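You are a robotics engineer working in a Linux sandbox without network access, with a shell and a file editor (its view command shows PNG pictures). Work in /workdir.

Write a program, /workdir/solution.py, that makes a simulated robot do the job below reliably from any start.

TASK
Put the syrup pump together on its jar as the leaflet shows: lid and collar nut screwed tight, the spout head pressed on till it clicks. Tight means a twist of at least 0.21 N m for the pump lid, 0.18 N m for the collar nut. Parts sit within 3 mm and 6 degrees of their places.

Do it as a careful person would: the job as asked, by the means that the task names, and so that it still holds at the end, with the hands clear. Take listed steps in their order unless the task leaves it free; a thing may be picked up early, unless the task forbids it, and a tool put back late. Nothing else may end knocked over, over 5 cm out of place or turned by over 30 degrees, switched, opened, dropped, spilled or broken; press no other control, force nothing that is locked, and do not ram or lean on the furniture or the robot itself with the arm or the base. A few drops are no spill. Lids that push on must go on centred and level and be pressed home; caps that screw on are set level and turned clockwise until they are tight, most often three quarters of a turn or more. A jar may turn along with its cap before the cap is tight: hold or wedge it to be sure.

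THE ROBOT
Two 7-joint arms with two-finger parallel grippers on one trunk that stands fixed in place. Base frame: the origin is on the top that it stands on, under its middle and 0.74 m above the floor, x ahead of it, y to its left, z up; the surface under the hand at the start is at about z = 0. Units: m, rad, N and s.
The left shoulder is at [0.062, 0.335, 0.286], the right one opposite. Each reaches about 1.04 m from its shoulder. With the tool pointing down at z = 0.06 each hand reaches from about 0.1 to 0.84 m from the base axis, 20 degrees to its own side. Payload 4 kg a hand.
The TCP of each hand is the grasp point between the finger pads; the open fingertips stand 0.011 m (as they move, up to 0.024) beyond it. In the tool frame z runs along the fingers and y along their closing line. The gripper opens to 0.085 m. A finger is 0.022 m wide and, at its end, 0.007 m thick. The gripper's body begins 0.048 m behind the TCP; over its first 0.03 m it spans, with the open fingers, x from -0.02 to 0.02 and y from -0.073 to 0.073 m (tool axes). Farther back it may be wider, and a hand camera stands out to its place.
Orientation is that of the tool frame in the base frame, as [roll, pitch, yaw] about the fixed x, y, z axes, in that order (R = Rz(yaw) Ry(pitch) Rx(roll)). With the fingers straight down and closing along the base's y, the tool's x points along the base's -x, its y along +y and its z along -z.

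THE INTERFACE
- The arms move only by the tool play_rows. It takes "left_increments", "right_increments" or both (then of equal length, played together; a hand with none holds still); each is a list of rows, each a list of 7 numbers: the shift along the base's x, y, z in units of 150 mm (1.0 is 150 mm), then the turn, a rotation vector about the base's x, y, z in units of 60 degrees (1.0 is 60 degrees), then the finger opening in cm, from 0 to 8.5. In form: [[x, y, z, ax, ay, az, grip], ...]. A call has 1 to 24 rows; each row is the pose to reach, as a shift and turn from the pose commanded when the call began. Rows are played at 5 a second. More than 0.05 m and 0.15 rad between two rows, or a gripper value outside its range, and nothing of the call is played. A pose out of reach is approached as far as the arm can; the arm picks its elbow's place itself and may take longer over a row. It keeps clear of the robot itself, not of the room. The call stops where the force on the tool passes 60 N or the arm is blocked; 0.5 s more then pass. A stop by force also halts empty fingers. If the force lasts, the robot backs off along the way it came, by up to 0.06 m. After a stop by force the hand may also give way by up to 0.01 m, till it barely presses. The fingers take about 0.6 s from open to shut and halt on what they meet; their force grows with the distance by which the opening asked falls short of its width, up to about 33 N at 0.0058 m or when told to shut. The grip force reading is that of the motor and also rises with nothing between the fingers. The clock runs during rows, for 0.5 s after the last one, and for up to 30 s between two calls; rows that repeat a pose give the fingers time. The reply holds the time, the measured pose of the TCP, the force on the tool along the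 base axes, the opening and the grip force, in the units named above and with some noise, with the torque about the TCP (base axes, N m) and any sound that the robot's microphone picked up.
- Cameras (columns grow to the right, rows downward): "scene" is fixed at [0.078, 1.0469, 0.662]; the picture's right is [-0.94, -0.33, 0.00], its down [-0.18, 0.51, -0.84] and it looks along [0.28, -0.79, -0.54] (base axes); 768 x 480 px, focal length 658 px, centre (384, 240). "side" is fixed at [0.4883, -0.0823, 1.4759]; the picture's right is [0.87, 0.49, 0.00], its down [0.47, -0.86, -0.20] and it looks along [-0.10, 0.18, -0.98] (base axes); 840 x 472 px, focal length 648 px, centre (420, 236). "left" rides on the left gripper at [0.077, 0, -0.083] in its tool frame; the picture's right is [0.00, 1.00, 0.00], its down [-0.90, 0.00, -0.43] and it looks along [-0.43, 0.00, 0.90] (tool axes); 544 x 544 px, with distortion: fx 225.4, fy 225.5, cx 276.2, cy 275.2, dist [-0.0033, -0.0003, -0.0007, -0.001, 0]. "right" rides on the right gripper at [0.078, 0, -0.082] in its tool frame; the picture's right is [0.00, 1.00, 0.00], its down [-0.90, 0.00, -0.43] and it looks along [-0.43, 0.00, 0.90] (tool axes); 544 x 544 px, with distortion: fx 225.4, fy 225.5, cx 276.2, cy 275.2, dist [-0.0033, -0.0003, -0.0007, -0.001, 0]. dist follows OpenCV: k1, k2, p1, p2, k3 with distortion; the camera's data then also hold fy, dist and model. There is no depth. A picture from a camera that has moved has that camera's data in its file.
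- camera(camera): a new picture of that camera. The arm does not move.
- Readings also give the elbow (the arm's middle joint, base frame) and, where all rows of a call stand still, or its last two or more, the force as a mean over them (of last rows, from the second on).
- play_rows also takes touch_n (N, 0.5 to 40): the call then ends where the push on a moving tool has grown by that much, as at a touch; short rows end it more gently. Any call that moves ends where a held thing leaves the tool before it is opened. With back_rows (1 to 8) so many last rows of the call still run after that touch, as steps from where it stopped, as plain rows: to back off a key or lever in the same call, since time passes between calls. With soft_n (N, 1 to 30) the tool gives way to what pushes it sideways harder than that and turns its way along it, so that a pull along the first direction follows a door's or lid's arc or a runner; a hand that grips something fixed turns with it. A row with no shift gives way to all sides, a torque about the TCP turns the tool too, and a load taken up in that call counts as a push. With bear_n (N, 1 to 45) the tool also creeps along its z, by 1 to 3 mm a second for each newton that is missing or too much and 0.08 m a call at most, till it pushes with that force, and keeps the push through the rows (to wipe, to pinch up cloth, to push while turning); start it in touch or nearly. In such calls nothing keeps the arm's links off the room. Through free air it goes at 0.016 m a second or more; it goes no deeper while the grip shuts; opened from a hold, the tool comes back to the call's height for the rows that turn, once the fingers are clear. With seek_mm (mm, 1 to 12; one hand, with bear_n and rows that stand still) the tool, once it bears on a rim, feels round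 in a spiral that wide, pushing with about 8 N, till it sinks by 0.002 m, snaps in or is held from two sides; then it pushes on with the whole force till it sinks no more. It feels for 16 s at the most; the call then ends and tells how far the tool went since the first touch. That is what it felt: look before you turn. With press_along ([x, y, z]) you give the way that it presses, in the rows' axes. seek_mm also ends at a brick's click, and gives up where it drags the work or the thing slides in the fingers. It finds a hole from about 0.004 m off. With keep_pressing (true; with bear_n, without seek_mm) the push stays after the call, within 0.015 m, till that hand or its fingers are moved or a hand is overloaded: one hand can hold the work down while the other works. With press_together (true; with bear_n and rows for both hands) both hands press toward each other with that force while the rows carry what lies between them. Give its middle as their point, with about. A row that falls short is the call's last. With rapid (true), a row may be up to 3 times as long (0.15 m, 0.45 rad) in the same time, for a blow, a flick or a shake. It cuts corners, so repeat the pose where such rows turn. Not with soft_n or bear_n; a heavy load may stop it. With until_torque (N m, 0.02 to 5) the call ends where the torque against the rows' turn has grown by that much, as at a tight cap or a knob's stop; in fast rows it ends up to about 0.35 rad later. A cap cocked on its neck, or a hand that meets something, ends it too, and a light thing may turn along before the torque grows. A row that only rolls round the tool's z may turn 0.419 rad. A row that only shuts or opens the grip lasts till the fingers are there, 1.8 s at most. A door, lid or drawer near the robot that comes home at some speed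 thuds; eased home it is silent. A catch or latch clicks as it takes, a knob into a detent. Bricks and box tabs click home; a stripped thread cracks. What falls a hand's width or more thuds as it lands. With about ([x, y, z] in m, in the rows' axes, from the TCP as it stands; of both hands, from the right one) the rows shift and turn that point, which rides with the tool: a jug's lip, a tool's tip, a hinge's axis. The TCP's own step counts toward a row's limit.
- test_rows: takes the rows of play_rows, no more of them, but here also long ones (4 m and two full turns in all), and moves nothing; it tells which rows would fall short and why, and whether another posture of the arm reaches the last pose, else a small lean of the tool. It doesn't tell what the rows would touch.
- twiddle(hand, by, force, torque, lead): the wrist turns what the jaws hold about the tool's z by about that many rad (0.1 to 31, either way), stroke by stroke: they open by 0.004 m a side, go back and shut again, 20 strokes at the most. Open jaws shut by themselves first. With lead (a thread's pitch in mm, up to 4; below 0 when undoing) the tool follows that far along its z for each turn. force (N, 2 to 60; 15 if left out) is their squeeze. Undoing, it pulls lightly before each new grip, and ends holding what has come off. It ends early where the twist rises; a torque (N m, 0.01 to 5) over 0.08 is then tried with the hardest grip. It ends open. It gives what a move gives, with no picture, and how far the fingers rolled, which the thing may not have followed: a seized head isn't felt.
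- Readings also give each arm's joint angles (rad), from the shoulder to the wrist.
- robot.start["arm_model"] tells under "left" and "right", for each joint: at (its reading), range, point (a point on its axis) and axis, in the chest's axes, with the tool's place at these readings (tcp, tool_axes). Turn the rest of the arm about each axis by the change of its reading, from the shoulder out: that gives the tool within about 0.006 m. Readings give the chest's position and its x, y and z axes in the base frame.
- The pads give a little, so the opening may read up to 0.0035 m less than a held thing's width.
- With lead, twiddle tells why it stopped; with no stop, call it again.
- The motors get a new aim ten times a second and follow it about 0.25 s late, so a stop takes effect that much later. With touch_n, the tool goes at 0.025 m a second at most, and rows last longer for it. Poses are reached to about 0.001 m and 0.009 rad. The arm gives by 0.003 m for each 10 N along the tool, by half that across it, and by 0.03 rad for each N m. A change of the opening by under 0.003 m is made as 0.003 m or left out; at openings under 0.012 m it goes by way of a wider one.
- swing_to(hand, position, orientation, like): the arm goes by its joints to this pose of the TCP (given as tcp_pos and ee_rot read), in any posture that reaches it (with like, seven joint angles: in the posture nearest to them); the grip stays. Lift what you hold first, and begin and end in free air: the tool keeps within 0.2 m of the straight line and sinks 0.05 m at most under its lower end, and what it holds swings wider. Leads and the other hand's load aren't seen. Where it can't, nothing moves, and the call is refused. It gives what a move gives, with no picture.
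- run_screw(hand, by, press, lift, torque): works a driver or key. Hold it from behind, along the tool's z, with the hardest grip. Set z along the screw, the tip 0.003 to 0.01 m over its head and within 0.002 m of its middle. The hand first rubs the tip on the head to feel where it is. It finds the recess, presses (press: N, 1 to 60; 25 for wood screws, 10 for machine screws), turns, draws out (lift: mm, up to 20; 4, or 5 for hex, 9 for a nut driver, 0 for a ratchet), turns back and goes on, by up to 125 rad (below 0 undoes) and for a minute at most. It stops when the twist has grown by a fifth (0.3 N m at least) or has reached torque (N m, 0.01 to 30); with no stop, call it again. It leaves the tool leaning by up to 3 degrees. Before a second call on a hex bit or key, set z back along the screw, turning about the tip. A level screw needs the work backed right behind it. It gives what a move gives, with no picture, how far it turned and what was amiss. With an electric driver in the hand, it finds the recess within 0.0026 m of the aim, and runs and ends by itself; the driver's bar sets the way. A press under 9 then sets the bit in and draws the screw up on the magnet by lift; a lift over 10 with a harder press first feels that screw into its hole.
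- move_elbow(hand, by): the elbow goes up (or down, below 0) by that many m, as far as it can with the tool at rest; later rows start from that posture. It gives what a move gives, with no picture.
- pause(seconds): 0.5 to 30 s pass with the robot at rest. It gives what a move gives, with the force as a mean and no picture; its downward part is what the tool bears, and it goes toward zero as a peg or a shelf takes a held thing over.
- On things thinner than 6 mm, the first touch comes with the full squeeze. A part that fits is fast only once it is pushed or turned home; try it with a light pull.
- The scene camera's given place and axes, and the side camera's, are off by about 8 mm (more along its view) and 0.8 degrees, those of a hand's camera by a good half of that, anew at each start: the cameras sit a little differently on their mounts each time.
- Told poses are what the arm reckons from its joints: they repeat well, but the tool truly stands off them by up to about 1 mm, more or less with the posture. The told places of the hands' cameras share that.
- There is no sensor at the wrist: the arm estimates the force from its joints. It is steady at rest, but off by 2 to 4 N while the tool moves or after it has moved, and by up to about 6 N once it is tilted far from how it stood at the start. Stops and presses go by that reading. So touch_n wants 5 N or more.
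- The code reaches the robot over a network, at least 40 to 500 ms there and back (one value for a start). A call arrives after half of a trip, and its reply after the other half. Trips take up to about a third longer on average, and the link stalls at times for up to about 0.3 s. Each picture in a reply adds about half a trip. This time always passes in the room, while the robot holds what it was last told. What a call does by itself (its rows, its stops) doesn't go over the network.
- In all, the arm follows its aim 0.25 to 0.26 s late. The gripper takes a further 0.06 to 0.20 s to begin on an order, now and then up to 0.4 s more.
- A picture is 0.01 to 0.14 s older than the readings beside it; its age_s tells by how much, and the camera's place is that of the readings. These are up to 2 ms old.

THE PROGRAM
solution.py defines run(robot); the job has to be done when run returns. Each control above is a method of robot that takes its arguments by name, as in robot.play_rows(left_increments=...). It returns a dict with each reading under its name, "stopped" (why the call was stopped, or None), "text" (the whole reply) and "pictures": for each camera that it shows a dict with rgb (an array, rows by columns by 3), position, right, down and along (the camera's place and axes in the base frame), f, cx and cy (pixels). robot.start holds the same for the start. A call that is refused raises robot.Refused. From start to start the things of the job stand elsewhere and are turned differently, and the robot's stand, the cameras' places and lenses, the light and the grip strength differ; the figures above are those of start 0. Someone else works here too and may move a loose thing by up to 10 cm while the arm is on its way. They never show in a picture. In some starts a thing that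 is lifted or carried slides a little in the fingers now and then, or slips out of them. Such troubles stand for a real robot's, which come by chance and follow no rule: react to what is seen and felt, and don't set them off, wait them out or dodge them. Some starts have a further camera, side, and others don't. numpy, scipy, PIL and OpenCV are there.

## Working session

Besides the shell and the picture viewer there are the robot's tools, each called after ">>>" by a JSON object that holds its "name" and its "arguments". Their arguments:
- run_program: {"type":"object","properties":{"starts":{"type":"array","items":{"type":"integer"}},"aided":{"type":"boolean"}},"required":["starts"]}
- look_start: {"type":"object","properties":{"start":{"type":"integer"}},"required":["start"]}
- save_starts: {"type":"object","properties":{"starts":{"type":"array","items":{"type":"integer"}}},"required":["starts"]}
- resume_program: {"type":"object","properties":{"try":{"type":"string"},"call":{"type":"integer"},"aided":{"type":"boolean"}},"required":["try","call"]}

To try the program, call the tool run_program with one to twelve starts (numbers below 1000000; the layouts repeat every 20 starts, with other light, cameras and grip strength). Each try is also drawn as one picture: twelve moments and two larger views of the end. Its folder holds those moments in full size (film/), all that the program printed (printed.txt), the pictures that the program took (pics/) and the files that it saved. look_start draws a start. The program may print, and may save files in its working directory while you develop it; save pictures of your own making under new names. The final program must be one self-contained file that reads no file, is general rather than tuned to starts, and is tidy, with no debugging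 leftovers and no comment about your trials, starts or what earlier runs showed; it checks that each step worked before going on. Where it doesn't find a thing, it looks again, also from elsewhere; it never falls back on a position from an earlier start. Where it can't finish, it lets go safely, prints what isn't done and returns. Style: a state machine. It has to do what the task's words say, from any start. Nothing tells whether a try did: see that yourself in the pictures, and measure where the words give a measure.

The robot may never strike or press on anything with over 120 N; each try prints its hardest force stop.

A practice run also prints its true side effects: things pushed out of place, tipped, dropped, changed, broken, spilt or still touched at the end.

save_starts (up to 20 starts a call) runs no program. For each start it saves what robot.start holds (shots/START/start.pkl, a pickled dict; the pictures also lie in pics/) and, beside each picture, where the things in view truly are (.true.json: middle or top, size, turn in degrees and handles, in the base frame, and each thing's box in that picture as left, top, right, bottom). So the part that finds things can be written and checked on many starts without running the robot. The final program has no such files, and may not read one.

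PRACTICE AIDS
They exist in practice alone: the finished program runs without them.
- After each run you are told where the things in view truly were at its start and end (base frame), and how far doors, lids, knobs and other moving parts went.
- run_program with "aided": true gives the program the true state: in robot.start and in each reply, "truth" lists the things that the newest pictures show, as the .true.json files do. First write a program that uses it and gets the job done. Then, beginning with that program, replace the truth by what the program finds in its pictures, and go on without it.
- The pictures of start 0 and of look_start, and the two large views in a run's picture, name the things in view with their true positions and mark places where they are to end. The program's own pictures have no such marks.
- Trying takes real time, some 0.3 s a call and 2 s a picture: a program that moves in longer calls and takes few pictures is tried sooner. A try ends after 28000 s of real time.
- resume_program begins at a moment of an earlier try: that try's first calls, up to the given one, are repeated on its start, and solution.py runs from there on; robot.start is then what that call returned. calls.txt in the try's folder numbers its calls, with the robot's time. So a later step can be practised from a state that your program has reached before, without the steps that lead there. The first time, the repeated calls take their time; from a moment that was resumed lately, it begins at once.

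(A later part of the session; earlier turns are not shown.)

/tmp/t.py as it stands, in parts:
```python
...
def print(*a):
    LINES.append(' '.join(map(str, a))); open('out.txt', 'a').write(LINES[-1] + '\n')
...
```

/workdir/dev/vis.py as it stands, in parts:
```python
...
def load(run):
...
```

```bash
cd /workdir; cat src/70_holds.py; cat dev/wrap.py dev/common.py dev/log.sh dev/ed.py dev/vis.py; cat /tmp/a.py
```

```text
# ----------------------------------------------------------------------------
# Choosing how to take a part and where to put it. A hold is a pose of the tool in the part's frame.
# ----------------------------------------------------------------------------

PLAY, AWKWARD = 0.010, 6.0
BACK_OFF = shift(z=-0.05)
SPINS = np.arange(24) * np.pi / 12
LEVEL_SPINS = np.add.outer((0, np.pi), (0, 0.15, -0.15, 0.3, -0.3)).ravel()
TILTS = np.arange(-11, 13) * np.pi / 12
# Where on the pads the part's axis is pinched: how far in from the tips, how far aside, and what that costs.
PAD_SPOTS = [(0.011, 0, 0), (0.008, 0, 0.1), (0.005, 0, 0.3), (0.008, 0.005, 0.4), (0.008, -0.005, 0.4),
             (0.0045, 0.0055, 0.9), (0.0045, -0.0055, 0.9)]

Hold = namedtuple("Hold", "cost pose width spin tilt")
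Plan = namedtuple("Plan", "cost part arm hold target final")


def slant_of(tools):
    """How far the fingers point from straight down, and more where the camera hangs under them."""
    return np.arccos(np.clip(-tools[..., 2, 2], -1, 1)) + 0.4 * np.maximum(0, -tools[..., 2, 0])


class Chooser:
    """Weighs holds, arms and places against each other."""

    def __init__(self, planner):
        self.planner, self.world, self.arms = planner, planner.world, planner.rig.arms
        self.shunned, self.staged = [], set()

    def holds(self, part, tilts=TILTS):
        """The holds by which the hand can take the part as it lies, the cheapest first."""
        pose, clearance, holds = self.world.poses[part], self.planner.hand_clearance, []
        spins = SPINS if abs(pose[2, 2]) > 0.9 else np.arctan2(pose[2, 1], pose[2, 0]) + LEVEL_SPINS
        spun = np.array([turn(z=spin) for spin in spins])
        for rank, (width, height) in enumerate(part.grips):
            tilted = np.array([shift(z=height) @ POINT_DOWN @ turn(y=tilt) for tilt in tilts])
            on_pads = np.array([shift(aside, 0, depth - tip_depth(width)) for depth, aside, _ in PAD_SPOTS])
            poses = (spun[:, None, None] @ tilted[:, None] @ on_pads).reshape(-1, 4, 4)
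            spin, tilt, spot = np.unravel_index(np.arange(len(poses)), (len(spins), len(tilts), len(PAD_SPOTS)))
            tools = pose @ poses
            good = np.flatnonzero(tools[:, 2, 2] < -0.1)
            for opening, move in [(width + 0.003, np.eye(4)), *[(width + PLAY, shift(z=-back)) for back in (0, 0.012, 0.028, 0.05)]]:
                good = good[clearance(tools[good] @ move, opening) > 0.0007]
            good = good[clearance(shift(z=0.02) @ tools[good], width, skip=[part]) > 0.0007]
            room = clearance(tools[good], width + PLAY, skip=[part, *self.world.stacked], top=False)
            costs = (0.4 * rank + np.array(PAD_SPOTS)[spot[good], 2] + 80 * np.maximum(0, 0.012 - room)
                     + slant_of(tools[good]) ** 2 + 4 * np.abs(tools[good, 2, 1]) * (len(spins) < len(SPINS)))
            holds += [Hold(cost, poses[i], width, spins[spin[i]], tilts[tilt[i]]) for cost, i in zip(costs, good)]
        return sorted(holds, key=score_of)

    def room_to_let_go(self, part, places, hold):
        """For each pose of the part the clearance of the hand that sets it there and opens."""
        tools = places @ hold.pose
        return np.min([self.planner.hand_clearance(tools @ shift(z=-back), hold.width + wider, skip=[part])
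                       for back, wider in ((0, 0), (0, PLAY), (0.03, PLAY))], axis=0)

    def takers(self, part, holds):
        """The best few (cost, arm, hold) for each arm, no two of them turned alike."""
        distinct = list({(hold.spin, hold.tilt): hold for hold in reversed(holds)}.values())
        if not distinct:
            return
        tools = self.world.poses[part] @ np.array([hold.pose for hold in distinct])
        for arm in self.arms:
            costs = (self.planner.ease(arm, tools @ BACK_OFF, tools) + [hold.cost for hold in distinct]
                     + 1.5 * length(tools[:, :3, 3] - arm.base))
            for other, tool in self.shunned:
                offset, rotation = gap(np.tile(tool, (len(tools), 1, 1)), tools)
                costs += (other is arm) * (length(offset) < 0.04) * (1 + 3 * np.exp(-length(rotation) ** 2 / 0.3))
            yield from ((costs[i], arm, distinct[i]) for i in np.argsort(costs)[:12] if np.isfinite(costs[i]))

    def best_target(self, part, arm, hold, start, targets, rise):
        """The cost and pose of the best of the targets for a part in that hold, or None."""
        tools = targets @ hold.pose
        good = np.flatnonzero(tools[:, 2, 2] < 0.2)
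        room = self.room_to_let_go(part, targets[good], hold)
        good = good[room > 0.0007]
        if not len(good):
            return None
        tools = tools[good]
        crowd = self.planner.hand_clearance(tools, hold.width + PLAY, skip=[part, JAR, *self.world.stacked], top=False)
        costs = (self.planner.ease(arm, shift(z=rise) @ tools, tools @ BACK_OFF, tools) + slant_of(tools) ** 2 + 40 * np.maximum(0, 0.04 - crowd)
                 + 0.1 * length(gap(np.tile(start, (len(tools), 1, 1)), tools)[1]) + length(tools[:, :3, 3] - arm.base))
        return (costs.min(), targets[good[np.argmin(costs)]]) if np.isfinite(costs.min()) else None

    def transfer(self, part, holds, targets_for, rise, final):
        """The best plan to take the part by one of the holds to one of the targets for that hold, or None."""
        usable, verdicts = [], {}
        for hold in holds:
            kind = hold.width, hold.tilt, *(turn(z=-hold.spin) @ hold.pose)[:3, 3].round(5)
            if kind not in verdicts:
                targets = targets_for(hold)[::5]
                targets = targets[(targets @ hold.pose)[:, 2, 2] < 0.2]
                verdicts[kind] = len(targets) and self.room_to_let_go(part, targets, hold).max() > 0.0007
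            if verdicts[kind] or (part is SPOUT and final):
                usable.append(hold)
        plans = []
        for cost, arm, hold in self.takers(part, usable):
            best = self.best_target(part, arm, hold, self.world.poses[part] @ hold.pose, targets_for(hold), rise)
            if best:
                plans.append(Plan(cost + best[0], part, arm, hold, best[1], final))
        return min(plans, key=score_of, default=None)

    def seats(self, part):
        """The poses in which the part may be let go on the pump."""
        place = self.world.poses[JAR] @ shift(z=part.release)
        return np.array([place @ turn(z=spin) for spin in ([0.0] if part is SPOUT else SPINS)])

    def free_spots(self, part):
        """A few roomy spots on the top that both arms reach well."""
        spots = top_grid([(0.22, -0.28), (min(0.6, self.world.top[1, 0] - 0.15), 0.3)], 0.02).reshape(-1, 3)
        room = np.min([self.world.distance(spots + UP * height, [part], top=False) for height in (0.005, 0.04)], axis=0)
        merit = np.where(room > part.reach + 0.012, room - 0.1 * length(spots - (0.4, 0, 0)), -np.inf)
        for _ in range(3):
            if np.isfinite(merit.max()):
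                yield spots[np.argmax(merit)]
                merit[length(spots - spots[np.argmax(merit)]) < 0.1] = -np.inf

    def resting_places(self, part, standing):
        """A function that gives, for a hold, poses in which to set the part down: upright, or on its side."""
        attitudes = [rest for rest in part.rests if (rest[2, 2] > 0.99 if standing else abs(rest[2, 2]) < 0.7)]
        if not standing:
            attitudes = [] if part is SPOUT else [rest @ turn(z=flip) for rest in attitudes for flip in (0, np.pi)]
        places = np.reshape([part.resting(turn(z=yaw) @ attitude, spot) for spot in self.free_spots(part)
                             for attitude in attitudes for yaw in SPINS[::2]], (-1, 4, 4))
        return lambda hold: places @ turn(z=-hold.spin)

    def staging(self, part, holds):
        """A plan to set the part down in the open, from where it is easier to take; or None."""
        return (self.transfer(part, holds, self.resting_places(part, True), 0.05, False)
                or self.transfer(part, holds, self.resting_places(part, False), 0.05, False))

    def to_build(self, part):
        """A plan that builds the part in; else one that moves it, or a neighbour in its way, into the open."""
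        holds, seats = self.holds(part), self.seats(part)
        steepest = {SPOUT: 0.3, LID: 0.55, NUT: 0.55}.get(part, 1.7)
        plan = self.transfer(part, [hold for hold in holds if abs(hold.tilt) < steepest], lambda hold: seats,
                             self.world.pump().height + 0.03 - part.release, True)
        if plan and plan.cost > AWKWARD and part not in self.staged:
            staging = self.staging(part, holds)
            plan = staging if staging and staging.cost < plan.cost - 2.5 else plan
        centre = transform(self.world.poses[part], part.centre)
        gaps = {other: length(transform(pose, other.cloud) - centre).min() for other, pose in self.world.poses.items()
                if other in STEPS and other not in (part, *self.world.stacked)}
        for other in [part, *sorted((other for other in gaps if gaps[other] < 0.09), key=gaps.get)]:
            plan = plan or self.staging(other, holds if other is part else self.holds(other))
        if plan is None:
            raise Setback(f"no hand can take the {part.name} as it lies")
        if not plan.final:
            self.staged.add(plan.part)
        return plan

    def to_drive(self, part):
        """A plan to take a part that sits on the pump from straight above, to screw or press it home."""
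        seat = self.world.poses[JAR] @ shift(z=part.seat)
        holds = [hold for hold in self.holds(part, [0.0]) if hold.width == part.grips[0, 0] and length(hold.pose[:2, 3]) < 0.001
                 and self.room_to_let_go(part, seat[None], hold)[0] > 0]
        cost, arm, hold = min(self.takers(part, holds), key=score_of, default=(None, None, None))
        if arm is None:
            raise Setback(f"no hand can reach the {part.name} from above")
        return Plan(cost, part, arm, hold, None, True)

    def to_set_down(self, plan, inside):
        """The plan changed to set the held part down in the open, or None."""
        hold = plan.hold._replace(pose=inverse(inside))
        for standing in (True, False):
            best = self.best_target(plan.part, plan.arm, hold, plan.arm.aim, self.resting_places(plan.part, standing)(hold), 0.05)
            if best:
                return plan._replace(target=best[1], final=False)
        return None

# ---- development wrapper
import builtins, traceback
np.set_printoptions(precision=1, suppress=True, linewidth=200)
STATES = 'survey search read_label choose approach grip lift set_down align insert press release screw check recover finish'.split()
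def dev_job(robot):
    out = open('out.txt', 'w'); G = globals(); real_print = builtins.print
    def note(*a): real_print(*a, file=out, flush=True)
    def both(*a):
        note(*a)
        if not str(a[0]).startswith('   #'): real_print(*a)
    G['print'] = both; G['note'] = note
    spy = Spy(robot); job = Job(spy); job.spy = spy
    def truth(name):
        for t in spy.log[-1]['reply'].get('truth', []):
            if t['name'] == name: return truth_pose(t)
    def err(thing, T):
        U = truth(thing.name)
        if U is None or T is None: return 'no truth'
        a = np.arccos(np.clip(abs(T[:3, 2] @ U[:3, 2]) if thing is BARREL else T[:3, 2] @ U[:3, 2], -1, 1)) if thing.round or thing is SPRING else length(gap(T, U)[1])
        c = UP * 0.0695 if thing is BARREL else thing.centre
        return f'err {(transform(T, c) - transform(U, c)) * 1000} {a / DEGREE * (thing is not BALL):.1f}deg'
    job.err = err; job.truth = truth
    E = job.eyes
    def patch(obj, name, after):
        f = obj[name] if isinstance(obj, dict) else getattr(obj, name)
        def g(*a, **k):
            r = f(*a, **k); after(r, *a, **k); return r
        obj.__setitem__(name, g) if isinstance(obj, dict) else setattr(obj, name, g)
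    patch(E, 'refind', lambda r, th, *a, **k: spy.tag.startswith(('survey', 'search')) or note(f'      refind {th.name} {r[0]:.2f} {err(th, r[1])}'))
    patch(E, 'find_on_pump', lambda r, p, h, v: note(f'      on pump {p.name} {r[0]:.2f} off {(r[1][:3, 3] - UP * h) * 1000} lean {lean_of(r[1]) / DEGREE:.1f} yaw {yaw_of(r[1]) / DEGREE:.1f} {err(p, job.world.poses[JAR] @ r[1])}'))
    patch(G, 'fit_held', lambda r, p, v, i: note(f'      held {p.name} change {(transform(r, p.centre) - transform(i, p.centre)) * 1000} {length(gap(r, i)[1]) / DEGREE:.1f}deg {err(p, v.tool @ r)}'))
    def after_label(r, v, j):
        U = truth(JAR.name); note(f'      label {r if r is None else round(r / DEGREE + 90)} true {U is not None and round(yaw_of(U) / DEGREE)}')
    patch(G, 'label_bearing', after_label)
    def after_update(r, *a, **k):
        T = {}
        for e in spy.log[-60:]:
            if e['tag'] == spy.tag: T.update({t['name']: t for t in e['reply'].get('truth', [])})
        spy.log.append(dict(n=spy.n, call='note', tag=spy.tag, args={}, reply=dict(truth=list(T.values()))))
        note('      top', (job.world.top.ravel() * 100).round(), 'walls', job.world.walls)
        for th in THINGS: note('      ', th.name, job.world.poses[th][:3, 3] * 1000 if th in job.world.poses else 'MISSING', err(th, job.world.poses.get(th)))
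    patch(E, 'update', after_update)
    def after_shoot(r, arm):
        spy.log[-1]['world'] = dict(poses={t.name: T for t, T in job.world.poses.items()}, stacked={t.name: T for t, T in job.world.stacked.items()}, inside=job.inside, top=job.world.top)
    patch(E, 'shoot', after_shoot)
    patch(job, 'twist', lambda r, *a: note(f'      twist {a[0]:.2f} -> {r} total {job.turned[job.plan.part]:.2f}', spy.st(job.plan.arm)))
    patch(job, 'lower', lambda r, *a: note('      lower', spy.st(job.plan.arm), f'foot {1000 * job.foot_height():.1f}', err(job.plan.part, job.plan.arm.pose @ job.inside)))
    def wrapped(name, f):
        def g():
            spy.tag = f'{name} {job.part.name}'; t0 = time.process_time(); note(f'#{spy.n} t={spy.last["clock"]:.0f} {spy.tag}')
            r = f(); p = job.plan
            if name == 'choose' and p: note(f'      plan {p.arm.name} {p.part.name} cost {p.cost:.2f} tilt {p.hold.tilt / DEGREE:.0f} w {p.hold.width:.4f} final {p.final} cpu {time.process_time() - t0:.1f}')
            if name in ('grip', 'press'): note('      ', spy.st(p.arm))
            return r
        g.__name__ = name; return g
    for name in STATES: setattr(job, name, wrapped(name, getattr(job, name)))
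    return job
def run(robot):
    job = dev_job(robot)
    try: job.run()
    except Exception: print(traceback.format_exc()[-1500:])
    finally: job.spy.save()


import pickle, time
PARTS = {p.name: p for p in THINGS}
def truth_pose(t):
    part = PARTS.get(t['name']); yaw = t['yaw'] * DEGREE; tilt = t['tilt'] * DEGREE
    R = turn(z=yaw) @ turn(x=tilt) if t['name'] != 'valve ball' else np.eye(4)
    off = shift(z=-t['size'][2] / 2)
    if part is SPOUT: off = off @ shift(x=-0.032)
    return shift(*t['centre']) @ R @ off
STD = ('clock','_tcp_pos','_ee_rot','_ft_force','_ft_torque','_gripper_width','_grip_force','_joint angles','_elbow','chest','joints allow','mean force','stops so far','taken')
class Spy:
    """Wraps the robot: logs every call."""
    def __init__(s, robot, strip=False):
        s.robot = robot; s.Refused = robot.Refused; s.start = robot.start; s.log = []; s.n = 0; s.tag = ''; s.last = robot.start
        s.truth = {t['name']: t for t in robot.start.get('truth', [])}
        s.log.append(dict(n=0, call='start', tag='', args={}, reply=robot.start))
    def __getattr__(s, name):
        f = getattr(s.robot, name)
        def g(**kw):
            s.n += 1
            try: r = f(**kw)
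            except s.Refused as e:
                print('   #%d refused %s %s' % (s.n, name, e)); raise
            if 'clock' in r: s.last = r
            if name == 'camera': s.truth.update({t['name']: t for t in r.get('truth', [])})
            s.log.append(dict(n=s.n, call=name, tag=s.tag, args=kw, reply=r))
            ex = [l for l in r['text'].split('\n') if not any(k in l.split(':')[0] for k in STD)]
            if ex: print('   #%d %s: %s' % (s.n, name, ' | '.join(ex)))
            return r
        return g
    def st(s, arm):
        l = s.last; h = arm.name
        return f"#{s.n} t={l['clock']} p={l[h+'_tcp_pos']} yaw={l[h+'_ee_rot'][2]} q7={l[h+'_joint angles'][6]} F={l[h+'_ft_force']} T={l[h+'_ft_torque']} w={l[h+'_gripper_width']} g={l[h+'_grip_force']}"
    def save(s): pickle.dump(s.log, open('log.pkl', 'wb'))
#!/bin/bash
# usage: dev/log.sh run from to  (call numbers)
awk -v a=$2 -v b=$3 '/^#[0-9]/{n=substr($1,2)+0} n>=a && n<=b' /workdir/runs/$1/out.txt | grep -v "^       [a-z]" | sed 's/; the commanded pose.*//; s/the force on the tool changed by as much as was asked/TOUCH/; s/np.float64//g' | cut -c1-${4:-190}
def sub(path, old, new):
    path='/workdir/'+path; s=open(path).read(); assert s.count(old)==1, (path, old[:60], s.count(old)); open(path,'w').write(s.replace(old,new))
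def block(path, start, end, new):
    path='/workdir/'+path; s=open(path).read(); a=s.index(start); b=s.index(end,a) if end else len(s); open(path,'w').write(s[:a]+new+s[b:])
"""Offline helpers: exec the sources, load logged pictures, draw overlays."""
import glob, pickle, sys, os, time
for _f in sorted(glob.glob('/workdir/src/*.py')): exec(compile(open(_f).read(), _f, 'exec'))
exec(open('/workdir/dev/common.py').read())
sys.path.insert(0, '/workdir/dev')
from show import pics, sheet, label
np.set_printoptions(precision=2, suppress=True, linewidth=170)
RUNS = sorted(os.path.basename(d) for d in glob.glob('/workdir/runs/009_*') + glob.glob('/workdir/runs/010_*'))
def tool_of(p):
    l, c = p['last'], p['cam']
    return pose_of(l[c + '_tcp_pos'], Rotation.from_euler('xyz', l[c + '_ee_rot']).as_matrix())
def crop(view, centre, half, size=400, marks=(), text=''):
    k = size / (2 * half); c = np.array(centre, float)
    M = np.array([[k, 0, size / 2 - k * c[0]], [0, k, size / 2 - k * c[1]]])
    im = cv2.warpAffine(view.rgb, M, (size, size), flags=cv2.INTER_CUBIC)
    for px, col in marks:
        for q in px: cv2.circle(im, tuple(np.rint((np.clip(k * (q - c) + size / 2, -999, 9999)) * 16).astype(int).tolist()), 14, col, -1, cv2.LINE_AA, 4)
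    return label(im, text)
def overlay(view, shapes, pose, size=400, text='', pad=1.25, screens=()):
    P, px, n = view.edges(shapes, pose, screens)
    h = view.project(transform(pose, np.vstack([x for s in shapes for x in s.hulls]))); lo, hi = np.clip(h.min(0), 0, 544), np.clip(h.max(0), 0, 544)
    return crop(view, (lo + hi) / 2, max(8, pad * (hi - lo).max() / 2), size, [(px, (0, 255, 255))], text)
MOUNT = pickle.load(open('/workdir/dev/mount.pkl', 'rb')); _TOLD = {}
def load(run):
    P = pics(run); st = pickle.load(open(f'/workdir/runs/{run}/log.pkl', 'rb'))[0]['reply']
    for c in ('left', 'right'):
        _TOLD[run, c] = inverse(tool_of(dict(last=st, cam=c))) @ camera_pose(st['pictures'][c])
        if (run, c) not in MOUNT:
            MOUNT[run, c] = find_mount([st['pictures'][c]] + [p['pic'] for p in P if p['cam'] == c and p['last'][c + '_gripper_width'] > 0.084][:4], _TOLD[run, c])[0]
            pickle.dump(MOUNT, open('/workdir/dev/mount.pkl', 'wb'))
    for i, p in enumerate(P):
        p['run'], p['i'] = run, i; p['tool'] = camera_pose(p['pic']) @ inverse(_TOLD[run, p['cam']]); p['w'] = p['last'][p['cam'] + '_gripper_width']
        p['T'] = {t['name']: t for t in p['truth'] or []}
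    return P
def view_of(p):
    v = View(p['pic'], p['tool'] @ MOUNT[p['run'], p['cam']]); v.tool = p['tool']; v.rgb = p['pic']['rgb']
    v.block(v.free, [transform(p['tool'], h) for h in gripper_hulls(p['w'])]); return v
def true_pose(p, name):
    T = truth_pose(p['T'][name])
    if name == 'pump barrel' and T[2, 2] < 0: T = T @ shift(z=0.139) @ turn(x=np.pi)
    return T
_WOOD = {}
def full_view(p, P):
    v = view_of(p); k = p['run'], p['cam']
    if k not in _WOOD: _WOOD[k] = wood_shade([view_of(q) for q in P if q['cam'] == p['cam'] and (q['tag'].startswith('survey') or q['tag'] == '')])
    v.wood = _WOOD[k]; return v
def error(thing, T, U):
    d = (transform(T, thing.centre) - transform(U, thing.centre)) * 1000
    a = np.arccos(np.clip(T[:3, 2] @ U[:3, 2], -1, 1)) / DEGREE if thing.round or thing is SPRING else length(gap(T, U)[1]) / DEGREE
    return np.r_[d, a]

class FakeRig:
    def __init__(s, run):
        st = pickle.load(open(f'/workdir/runs/{run}/log.pkl', 'rb'))[0]['reply']
        s.robot = type('R', (), dict(start=st))(); s.arms = [Arm(n, st) for n in ('left', 'right')]
    def picture(s, arm): return s.p['pic']
def eyes_for(run):
    P = load(run); rig = FakeRig(run); world = World(rig.arms); eyes = Eyes(rig, world)
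    for a in rig.arms: eyes.mounts[a] = MOUNT[run, a.name]
    def shot(p):
        for a in rig.arms: a.read(p['last'])
        rig.p = p; arm = rig.arms[p['cam'] == 'right']; return arm, eyes.shoot(arm)
    def look(p):
        arm, sh = shot(p); v = eyes.develop(arm, [sh])[0]; v.rgb = p['pic']['rgb']; return v
    for a in rig.arms: eyes.develop(a, [shot(p)[1] for p in P if p['cam'] == a.name and (p['tag'].startswith('survey') or p['tag'] == '')][:4])
    return P, eyes, look

def set_world(W, p):
    w = p['world']; W.poses = {PARTS[n]: T.copy() for n, T in w['poses'].items()}; W.stacked = {PARTS[n]: T for n, T in w['stacked'].items()}; W.top = w['top']
    if LEAFLET in W.poses and W.top is not None: W.place_wall()
def groups(P, prefix):
    out = []
    for p in P:
        if p['tag'].startswith(prefix):
            if out and out[-1][-1]['i'] == p['i'] - 1: out[-1].append(p)
            else: out.append([p])
    return out
import pickle,sys,numpy as np
L=pickle.load(open(f'/workdir/runs/{sys.argv[1]}/log.pkl','rb')); name=sys.argv[2]
for e in L:
    if e['tag']=='screw '+name and e['n']<int(sys.argv[3]):
        r=e['reply']; T={t['name']:t for t in r.get('truth',[])}; h=[k for k in e['args'] if 'incr' in k][0].split('_')[0]; rows=e['args'][h+'_increments']
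        print(e['n'],len(rows),'bear' if 'bear_n' in e['args'] else '    ','g',round(rows[-1][6],1),'yaw',round(np.degrees(r[h+'_ee_rot'][2])),'z',r[h+'_tcp_pos'][2],'w',r[h+'_gripper_width'],'Fz',r[h+'_ft_force'][2],'Tz',r[h+'_ft_torque'][2],'|',*[(T[n]['yaw'],T[n]['centre'][2],T[n]['tilt']) for n in (name,) if n in T],T.get('syrup jar',{}).get('yaw'),T.get('syrup jar',{}).get('centre'),(r['stopped'] or '')[-90:-50])
```

```bash
cd /workdir; ls runs | tail -8; python3 /tmp/a.py 012_start64 "collar nut" 480 | cut -c1-200
```

```text
010_start50
010_start51
010_start56
011_start60
011_start63
012_start60
012_start63
012_start64
311 24 bear g 0.0 yaw -87 z 0.182 w 0.0516 Fz 9.2 Tz -0.03 | (38.0, 0.157, 0) 72.0 [0.167, -0.009, 0.058] 
312 1      g 0.0 yaw -87 z 0.182 w 0.0516 Fz 9.1 Tz -0.04 | (38.0, 0.157, 0) 72.0 [0.167, -0.009, 0.058] 
313 2      g 6.1 yaw -87 z 0.1819 w 0.0605 Fz -1.0 Tz -0.02 | (38.0, 0.157, 0) 72.0 [0.167, -0.009, 0.058] 
314 13      g 6.1 yaw 105 z 0.1777 w 0.0605 Fz -0.5 Tz -0.05 | (38.0, 0.157, 0) 72.0 [0.167, -0.009, 0.058] 
315 2      g 0.0 yaw 105 z 0.178 w 0.0521 Fz -0.5 Tz 0.02 | (37.0, 0.157, 0) 72.0 [0.167, -0.009, 0.058] 
316 22 bear g 0.0 yaw -71 z 0.1768 w 0.0521 Fz 8.4 Tz -0.06 | (-139.0, 0.156, 0) 72.0 [0.167, -0.009, 0.058] 
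317 1      g 0.0 yaw -72 z 0.1768 w 0.0521 Fz 8.5 Tz -0.05 | (-139.0, 0.156, 0) 72.0 [0.167, -0.009, 0.058] 
318 2      g 6.1 yaw -72 z 0.1768 w 0.0608 Fz -0.8 Tz -0.09 | (-139.0, 0.156, 0) 72.0 [0.167, -0.009, 0.058] 
319 13      g 6.1 yaw 121 z 0.1763 w 0.0608 Fz -0.3 Tz -0.07 | (-68.0, 0.156, 0) 72.0 [0.167, -0.009, 0.058] 
320 2      g 0.0 yaw 121 z 0.1768 w 0.0513 Fz 2.1 Tz 0.01 | (-68.0, 0.156, 0) 72.0 [0.167, -0.009, 0.058] 
321 17 bear g 0.0 yaw -9 z 0.1773 w 0.0513 Fz 11.1 Tz -0.07 | (162.0, 0.156, 1) 72.0 [0.165, -0.009, 0.059] 
322 23 bear g 0.0 yaw -38 z 0.1771 w 0.0513 Fz 10.5 Tz -0.01 | (133.0, 0.156, 2) 71.0 [0.165, -0.009, 0.059] 
323 23 bear g 0.0 yaw -66 z 0.1768 w 0.0513 Fz 11.4 Tz -0.03 | (105.0, 0.156, 1) 70.0 [0.164, -0.009, 0.059] 
324 1      g 0.0 yaw -66 z 0.1768 w 0.0513 Fz 11.0 Tz -0.1 | (105.0, 0.156, 1) 70.0 [0.164, -0.009, 0.059] 
325 2      g 6.1 yaw -66 z 0.1752 w 0.0613 Fz 1.6 Tz 0.02 | (104.0, 0.155, 0) 70.0 [0.164, -0.011, 0.058] 
326 4      g 6.1 yaw -23 z 0.176 w 0.0621 Fz 1.4 Tz -0.21 | (140.0, 0.155, 0) 70.0 [0.164, -0.011, 0.058] 
327 2      g 0.0 yaw -22 z 0.1769 w 0.0516 Fz 8.1 Tz -0.27 | (140.0, 0.155, 1) 70.0 [0.165, -0.01, 0.058] 
328 23 bear g 0.0 yaw -51 z 0.1761 w 0.0516 Fz 9.7 Tz -0.16 | (112.0, 0.155, 0) 70.0 [0.164, -0.011, 0.058] 
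329 20 bear g 0.0 yaw -75 z 0.1757 w 0.0516 Fz 10.6 Tz 0.02 | (88.0, 0.154, 0) 70.0 [0.164, -0.011, 0.058] 
330 1      g 0.0 yaw -75 z 0.1757 w 0.0516 Fz 10.6 Tz 0.03 | (88.0, 0.154, 0) 70.0 [0.164, -0.011, 0.058] 
331 2      g 6.1 yaw -75 z 0.1756 w 0.0605 Fz -2.5 Tz 0.02 | (88.0, 0.154, 0) 70.0 [0.164, -0.011, 0.058] 
332 4      g 6.1 yaw -41 z 0.175 w 0.0605 Fz 4.7 Tz -0.18 | (89.0, 0.154, 0) 70.0 [0.164, -0.011, 0.058] 
333 2      g 0.0 yaw -41 z 0.1753 w 0.0516 Fz 7.3 Tz -0.15 | (89.0, 0.154, 0) 70.0 [0.164, -0.011, 0.058] 
374 23 bear g 0.0 yaw 76 z 0.1826 w 0.0516 Fz 8.8 Tz 0.15 | (61.0, 0.154, 0) 70.0 [0.164, -0.011, 0.058] 
375 23 bear g 0.0 yaw 48 z 0.1823 w 0.0516 Fz 10.0 Tz -0.1 | (32.0, 0.154, 0) 70.0 [0.164, -0.011, 0.058] 
376 23 bear g 0.0 yaw 19 z 0.182 w 0.0516 Fz 11.0 Tz -0.02 | (4.0, 0.154, 0) 70.0 [0.164, -0.011, 0.058] 
416 23 bear g 0.0 yaw 76 z 0.1827 w 0.0508 Fz 9.7 Tz -0.06 | (-25.0, 0.153, 0) 70.0 [0.164, -0.011, 0.058] 
417 23 bear g 0.0 yaw 48 z 0.1825 w 0.0508 Fz 9.4 Tz -0.12 | (-53.0, 0.153, 0) 70.0 [0.164, -0.011, 0.058] 
418 23 bear g 0.0 yaw 19 z 0.1822 w 0.0508 Fz 7.0 Tz -0.13 | (-82.0, 0.153, 0) 70.0 [0.164, -0.011, 0.058] 
459 23 bear g 0.0 yaw 76 z 0.1824 w 0.0516 Fz 8.9 Tz -0.02 | (-111.0, 0.153, 0) 70.0 [0.164, -0.011, 0.058] 
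460 23 bear g 0.0 yaw 48 z 0.1821 w 0.0516 Fz 9.7 Tz 0.05 | (-140.0, 0.153, 0) 70.0 [0.164, -0.011, 0.058] 
461 23 bear g 0.0 yaw 19 z 0.1819 w 0.0516 Fz 9.6 Tz 0.0 | (-168.0, 0.152, 0) 70.0 [0.164, -0.011, 0.058] 
```

```bash
cd /workdir; grep -n "^#" runs/012_start64/out.txt | head -90 | cut -d: -f2 | tr '\n' ';'; echo; cat runs/012_start64/printed.txt | head -40
```

```text
#0 t=0 survey pump lid;#26 t=36 choose pump lid;#26 t=36 approach pump lid;#34 t=62 grip pump lid;#37 t=67 lift pump lid;#38 t=68 align pump lid;#45 t=75 insert pump lid;#46 t=77 release pump lid;#49 t=80 check pump lid;#51 t=81 choose pump lid;#51 t=81 approach pump lid;#58 t=94 grip pump lid;#61 t=99 screw pump lid;#84 t=155 release pump lid;#87 t=158 check pump lid;#89 t=159 choose pump barrel;#89 t=159 approach pump barrel;#96 t=173 grip pump barrel;#99 t=178 lift pump barrel;#100 t=178 set_down pump barrel;#108 t=189 choose pump barrel;#108 t=189 approach pump barrel;#114 t=196 grip pump barrel;#117 t=200 lift pump barrel;#118 t=201 align pump barrel;#126 t=214 insert pump barrel;#128 t=220 release pump barrel;#131 t=224 check pump barrel;#148 t=242 choose pump barrel;#148 t=242 recover pump barrel;#148 t=242 survey pump barrel;#174 t=286 check pump barrel;#181 t=303 choose valve ball;#181 t=303 approach valve ball;#187 t=310 grip valve ball;#190 t=315 lift valve ball;#191 t=316 align valve ball;#198 t=323 insert valve ball;#199 t=324 release valve ball;#202 t=327 check valve ball;#205 t=330 choose pump spring;#205 t=330 approach pump spring;#211 t=338 grip pump spring;#214 t=343 lift pump spring;#215 t=343 align pump spring;#222 t=351 insert pump spring;#223 t=353 release pump spring;#226 t=356 check pump spring;#229 t=359 choose pump plunger;#229 t=359 approach pump plunger;#235 t=367 grip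 pump plunger;#238 t=371 lift pump plunger;#239 t=372 align pump plunger;#246 t=380 insert pump plunger;#247 t=382 release pump plunger;#250 t=386 check pump plunger;#252 t=386 choose guide bush;#252 t=386 approach guide bush;#258 t=395 grip guide bush;#261 t=399 lift guide bush;#262 t=400 align guide bush;#269 t=411 insert guide bush;#270 t=416 release guide bush;#273 t=419 check guide bush;#275 t=420 choose collar nut;#275 t=420 approach collar nut;#283 t=435 grip collar nut;#286 t=439 lift collar nut;#287 t=440 align collar nut;#294 t=448 insert collar nut;#295 t=454 release collar nut;#298 t=457 check collar nut;#300 t=458 choose collar nut;#300 t=458 approach collar nut;#307 t=469 grip collar nut;#310 t=475 screw collar nut;#333 t=540 recover collar nut;#336 t=543 survey collar nut;#363 t=590 choose collar nut;#363 t=590 approach collar nut;#370 t=602 grip collar nut;#373 t=607 screw collar nut;#376 t=626 recover collar nut;#379 t=630 survey collar nut;#405 t=674 choose collar nut;#405 t=674 approach collar nut;#412 t=686 grip collar nut;#415 t=691 screw collar nut;#418 t=708 recover collar nut;#421 t=712 survey collar nut;
check: the pump barrel is not in its place
choose: no hand can take the pump barrel as it lies
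screw: the collar nut does not get tight
screw: the collar nut does not get tight
screw: the collar nut does not get tight
screw: the collar nut does not get tight
screw: the collar nut does not get tight
screw: the collar nut does not get tight
grip: the fingers did not get hold of the collar nut
screw: the collar nut does not get tight
grip: the fingers did not get hold of the collar nut
not done: collar nut, portion ring, spout head
```

```bash
cd /workdir; cat > /tmp/b.py <<'E'
import pickle,sys,numpy as np
L=pickle.load(open(f'/workdir/runs/{sys.argv[1]}/log.pkl','rb')); name=sys.argv[2]; a,b=map(int,sys.argv[3:5])
for e in L:
    if a<=e['n']<=b and e['call']=='play_rows':
        r=e['reply']; T={t['name']:t for t in r.get('truth',[])}; h=[k for k in e['args'] if 'incr' in k][0].split('_')[0]; rows=e['args'][h+'_increments']
        print(e['n'],h[0],len(rows),'bear' if 'bear_n' in e['args'] else '    ','g',round(rows[-1][6],1),'last',np.round(np.array(rows[-1][:3])*150,1),'p',r[h+'_tcp_pos'],r[h+'_ee_rot'],'w',r[h+'_gripper_width'],'F',r[h+'_ft_force'],'T',r[h+'_ft_torque'],'|',*[(T[n]['yaw'],T[n]['centre'],T[n]['tilt']) for n in (name,) if n in T])
E
python3 /tmp/b.py 012_start64 "collar nut" 305 334 | cut -c1-220; dev/log.sh 012_start64 294 312
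```

```text
305 r 2      g 6.1 last [ -0.4   0.  -35.1] p [0.1657, -0.0083, 0.2175] [3.14, -0.004, 1.838] w 0.0605 F [0.8, -0.1, -0.8] T [-0.21, 0.11, 0.06] | (-130.0, [0.167, -0.009, 0.159], 0)
306 r 1      g 6.1 last [0. 0. 0.] p [0.1656, -0.0083, 0.2178] [3.14, -0.005, 1.838] w 0.0605 F [0.8, -0.2, -0.7] T [-0.19, 0.11, 0.05] | (-130.0, [0.167, -0.009, 0.159], 0)
308 r 1      g 6.1 last [ 0.  -0.1 -5. ] p [0.1655, -0.0081, 0.213] [3.14, -0.005, 1.838] w 0.0605 F [1.3, 1.0, -1.7] T [-0.51, 0.15, 0.01] | (-130.0, [0.167, -0.009, 0.159], 0)
309 r 7      g 6.1 last [  0.   -0.1 -30. ] p [0.1656, -0.0089, 0.1832] [3.14, -0.004, 1.831] w 0.0605 F [1.9, -0.2, -0.4] T [-0.02, 0.29, -0.02] | (-130.0, [0.167, -0.009, 0.159], 0)
310 r 2      g 0.0 last [0. 0. 0.] p [0.1669, -0.0086, 0.1837] [3.136, -0.005, 1.829] w 0.0516 F [3.8, 0.6, 1.6] T [0.01, 0.15, -0.01] | (-130.0, [0.167, -0.009, 0.159], 0)
311 r 24 bear g 0.0 last [0. 0. 0.] p [0.1669, -0.0102, 0.182] [3.14, -0.003, -1.527] w 0.0516 F [5.2, -4.8, 9.2] T [-0.15, 0.21, -0.03] | (38.0, [0.167, -0.009, 0.157], 0)
312 r 1      g 0.0 last [0. 0. 0.] p [0.1669, -0.0102, 0.182] [3.14, -0.003, -1.527] w 0.0516 F [5.3, -4.7, 9.1] T [-0.14, 0.22, -0.04] | (38.0, [0.167, -0.009, 0.157], 0)
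313 r 2      g 6.1 last [0. 0. 0.] p [0.1669, -0.0102, 0.1819] [3.14, -0.002, -1.525] w 0.0605 F [1.8, 0.0, -1.0] T [-0.08, 0.15, -0.02] | (38.0, [0.167, -0.009, 0.157], 0)
314 r 13      g 6.1 last [-1.3  1.2 -0.9] p [0.1646, -0.0074, 0.1777] [3.138, 0.005, 1.834] w 0.0605 F [1.4, 1.2, -0.5] T [-0.14, 0.29, -0.05] | (38.0, [0.167, -0.009, 0.157], 0)
315 r 2      g 0.0 last [0. 0. 0.] p [0.1663, -0.0076, 0.178] [3.135, 0.006, 1.831] w 0.0521 F [6.1, 2.9, -0.5] T [0.0, 0.21, 0.02] | (37.0, [0.167, -0.009, 0.157], 0)
316 r 22 bear g 0.0 last [0. 0. 0.] p [0.1675, -0.0107, 0.1768] [3.138, -0.012, -1.246] w 0.0521 F [8.5, -6.6, 8.4] T [-0.34, 0.63, -0.06] | (-139.0, [0.167, -0.009, 0.156], 0)
317 r 1      g 0.0 last [0. 0. 0.] p [0.1675, -0.0107, 0.1768] [3.138, -0.014, -1.248] w 0.0521 F [8.0, -6.5, 8.5] T [-0.37, 0.56, -0.05] | (-139.0, [0.167, -0.009, 0.156], 0)
318 r 2      g 6.1 last [0. 0. 0.] p [0.1676, -0.0107, 0.1768] [3.137, -0.014, -1.248] w 0.0608 F [1.9, -0.1, -0.8] T [-0.13, 0.26, -0.09] | (-139.0, [0.167, -0.009, 0.156], 0)
319 r 13      g 6.1 last [-2.   1.7  2.6] p [0.163, -0.0058, 0.1763] [-3.133, 0.007, 2.117] w 0.0608 F [0.2, 0.7, -0.3] T [-0.22, -0.15, -0.07] | (-68.0, [0.167, -0.009, 0.156], 0)
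320 r 2      g 0.0 last [0. 0. 0.] p [0.1642, -0.0049, 0.1768] [-3.136, 0.01, 2.114] w 0.0513 F [3.6, 2.1, 2.1] T [-0.13, -0.32, 0.01] | (-68.0, [0.167, -0.009, 0.156], 0)
321 r 17 bear g 0.0 last [0. 0. 0.] p [0.1682, -0.0085, 0.1773] [3.138, -0.01, -0.157] w 0.0513 F [13.4, -7.0, 11.1] T [-0.05, -0.18, -0.07] | (162.0, [0.164, -0.008, 0.156], 1)
322 r 23 bear g 0.0 last [0. 0. 0.] p [0.167, -0.0101, 0.1771] [-3.136, -0.011, -0.658] w 0.0513 F [8.1, -9.6, 10.5] T [-0.31, -0.31, -0.01] | (133.0, [0.163, -0.007, 0.156], 2)
323 r 23 bear g 0.0 last [0. 0. 0.] p [0.1648, -0.0116, 0.1768] [-3.133, -0.005, -1.154] w 0.0513 F [6.3, -9.6, 11.4] T [-0.59, 0.19, -0.03] | (105.0, [0.163, -0.007, 0.156], 1)
324 r 1      g 0.0 last [0. 0. 0.] p [0.1648, -0.0115, 0.1768] [-3.133, -0.005, -1.155] w 0.0513 F [5.8, -9.7, 11.0] T [-0.57, 0.19, -0.1] | (105.0, [0.163, -0.007, 0.156], 1)
325 r 2      g 6.1 last [0. 0. 0.] p [0.166, -0.0149, 0.1752] [-3.137, -0.009, -1.155] w 0.0613 F [1.7, 2.0, 1.6] T [-0.34, 0.2, 0.02] | (104.0, [0.164, -0.011, 0.155], 0)
326 r 4      g 6.1 last [-0.4  5.9  2.6] p [0.1613, -0.0035, 0.176] [3.138, 0.012, -0.394] w 0.0621 F [-3.1, -7.5, 1.4] T [-0.21, 0.01, -0.21] | (140.0, [0.164, -0.011, 0.155], 0)
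327 r 2      g 0.0 last [0. 0. 0.] p [0.1595, -0.0064, 0.1769] [3.122, 0.012, -0.391] w 0.0516 F [-5.2, -10.4, 8.1] T [-0.85, 0.05, -0.27] | (140.0, [0.165, -0.009, 0.155], 1)
328 r 23 bear g 0.0 last [0. 0. 0.] p [0.1606, -0.0056, 0.1761] [3.13, 0.005, -0.89] w 0.0516 F [-1.2, -11.0, 9.7] T [-0.63, 0.25, -0.16] | (112.0, [0.164, -0.011, 0.155], 0)
329 r 20 bear g 0.0 last [0. 0. 0.] p [0.1631, -0.0046, 0.1757] [3.135, -0.004, -1.309] w 0.0516 F [2.3, -11.1, 10.6] T [-0.62, 0.26, 0.02] | (88.0, [0.164, -0.011, 0.154], 0)
330 r 1      g 0.0 last [0. 0. 0.] p [0.1631, -0.0046, 0.1757] [3.136, -0.004, -1.309] w 0.0516 F [2.4, -11.2, 10.6] T [-0.61, 0.26, 0.03] | (88.0, [0.164, -0.011, 0.154], 0)
331 r 2      g 6.1 last [0. 0. 0.] p [0.1631, -0.0046, 0.1756] [3.135, -0.004, -1.306] w 0.0605 F [1.0, 0.7, -2.5] T [-0.29, 0.04, 0.02] | (88.0, [0.164, -0.011, 0.154], 0)
332 r 4      g 6.1 last [ 2.5 -4.4  2.2] p [0.1642, -0.0046, 0.175] [-3.129, 0.016, -0.714] w 0.0605 F [1.1, 0.8, 4.7] T [-0.33, 0.22, -0.18] | (89.0, [0.164, -0.011, 0.154], 0)
333 r 2      g 0.0 last [0. 0. 0.] p [0.162, -0.0082, 0.1753] [-3.14, 0.011, -0.712] w 0.0516 F [-6.2, -7.5, 7.3] T [-0.34, -0.05, -0.15] | (89.0, [0.164, -0.011, 0.154], 0)
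334 r 1      g 0.0 last [-2.9 -1.4 -1.1] p [0.162, -0.0082, 0.1753] [-3.14, 0.011, -0.713] w 0.0516 F [-0.1, -4.4, 7.8] T [-0.45, -0.12, -0.18] | (89.0, [0.164, -0.011, 0.154], 0)
#294 t=448 insert collar nut
   #295 play_rows: stopped in row 23 (left hand): TOUCH
      lower #295 t=454.0 p=[0.1708, -0.007, 0.1754] yaw=-2.608 q7=1.833 F=[-0.7, -2.8, -0.3] T=[0.26, 0.06, -0.02] w=0.0521 g=55.8 foot 145.2 err [ 0.4 -0.1 -0.3] 0.1deg
#295 t=454 release collar nut
#298 t=457 check collar nut
      refind syrup jar 1.18 err [-0.9 -0.  -0.3] 0.0deg
      on pump collar nut 1.17 off [ 0.4 -0.1 -0. ] lean 0.3 yaw 0.0 err [-0.5 -0.2 -0.3] 0.3deg
#300 t=458 choose collar nut
      plan right collar nut cost 1.39 tilt 0 w 0.0506 final True cpu 0.2
#300 t=458 approach collar nut
      refind syrup jar 1.15 err [-1.3 -0.  -0.4] 0.0deg
      refind syrup jar 1.13 err [-1.3  0.  -0.4] 0.0deg
#307 t=469 grip collar nut
       #310 t=474.6 p=[0.1669, -0.0086, 0.1837] yaw=1.829 q7=0.206 F=[3.8, 0.6, 1.6] T=[0.01, 0.15, -0.01] w=0.0516 g=55.6
#310 t=475 screw collar nut
      twist 3.36 -> ((3.356), False) total 0.00 #311 t=480.3 p=[0.1669, -0.0102, 0.182] yaw=-1.527 q7=-2.806 F=[5.2, -4.8, 9.2] T=[-0.15, 0.21, -0.03] w=0.0516 g=55.4
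      twist 3.08 -> ((3.077), False) total 3.36 #316 t=493.6 p=[0.1675, -0.0107, 0.1768] yaw=-1.246 q7=-2.698 F=[8.5, -6.6, 8.4] T=[-0.34, 0.63, -0.06] w=0.0521 g=55.6
      twist 2.27 -> ((2.271), False) total 6.43 #321 t=505.3 p=[0.1682, -0.0085, 0.1773] yaw=-0.157 q7=-1.772 F=[13.4, -7.0, 11.1] T=[-0.05, -0.18, -0.07] w=0.0513 g=55.2
      twist 0.50 -> ((0.5009999999999999), False) total 8.70 #322 t=511.4 p=[0.167, -0.0101, 0.1771] yaw=-0.658 q7=-2.192 F=[8.1, -9.6, 10.5] T=[-0.31, -0.31, -0.01] w=0.0513 g=54.7
      twist 0.50 -> ((0.496), False) total 9.21 #323 t=516.7 p=[0.1648, -0.0116, 0.1768] yaw=-1.154 q7=-2.625 F=[6.3, -9.6, 11.4] T=[-0.59, 0.19, -0.03] w=0.0513 g=55.0
      twist 0.50 -> ((0.4990000000000001), False) total 9.70 #328 t=528.8 p=[0.1606, -0.0056, 0.1761] yaw=-0.89 q7=-2.466 F=[-1.2, -11.0, 9.7] T=[-0.63, 0.25, -0.16] w=0.0516 g=55.9
      twist 0.42 -> ((0.4189999999999998), False) total 10.20 #329 t=533.9 p=[0.1631, -0.0046, 0.1757] yaw=-1.309 q7=-2.827 F=[2.3, -11.1, 10.6] T=[-0.62, 0.26, 0.02] w=0.0516 g=56.0
screw: the collar nut does not get tight
```

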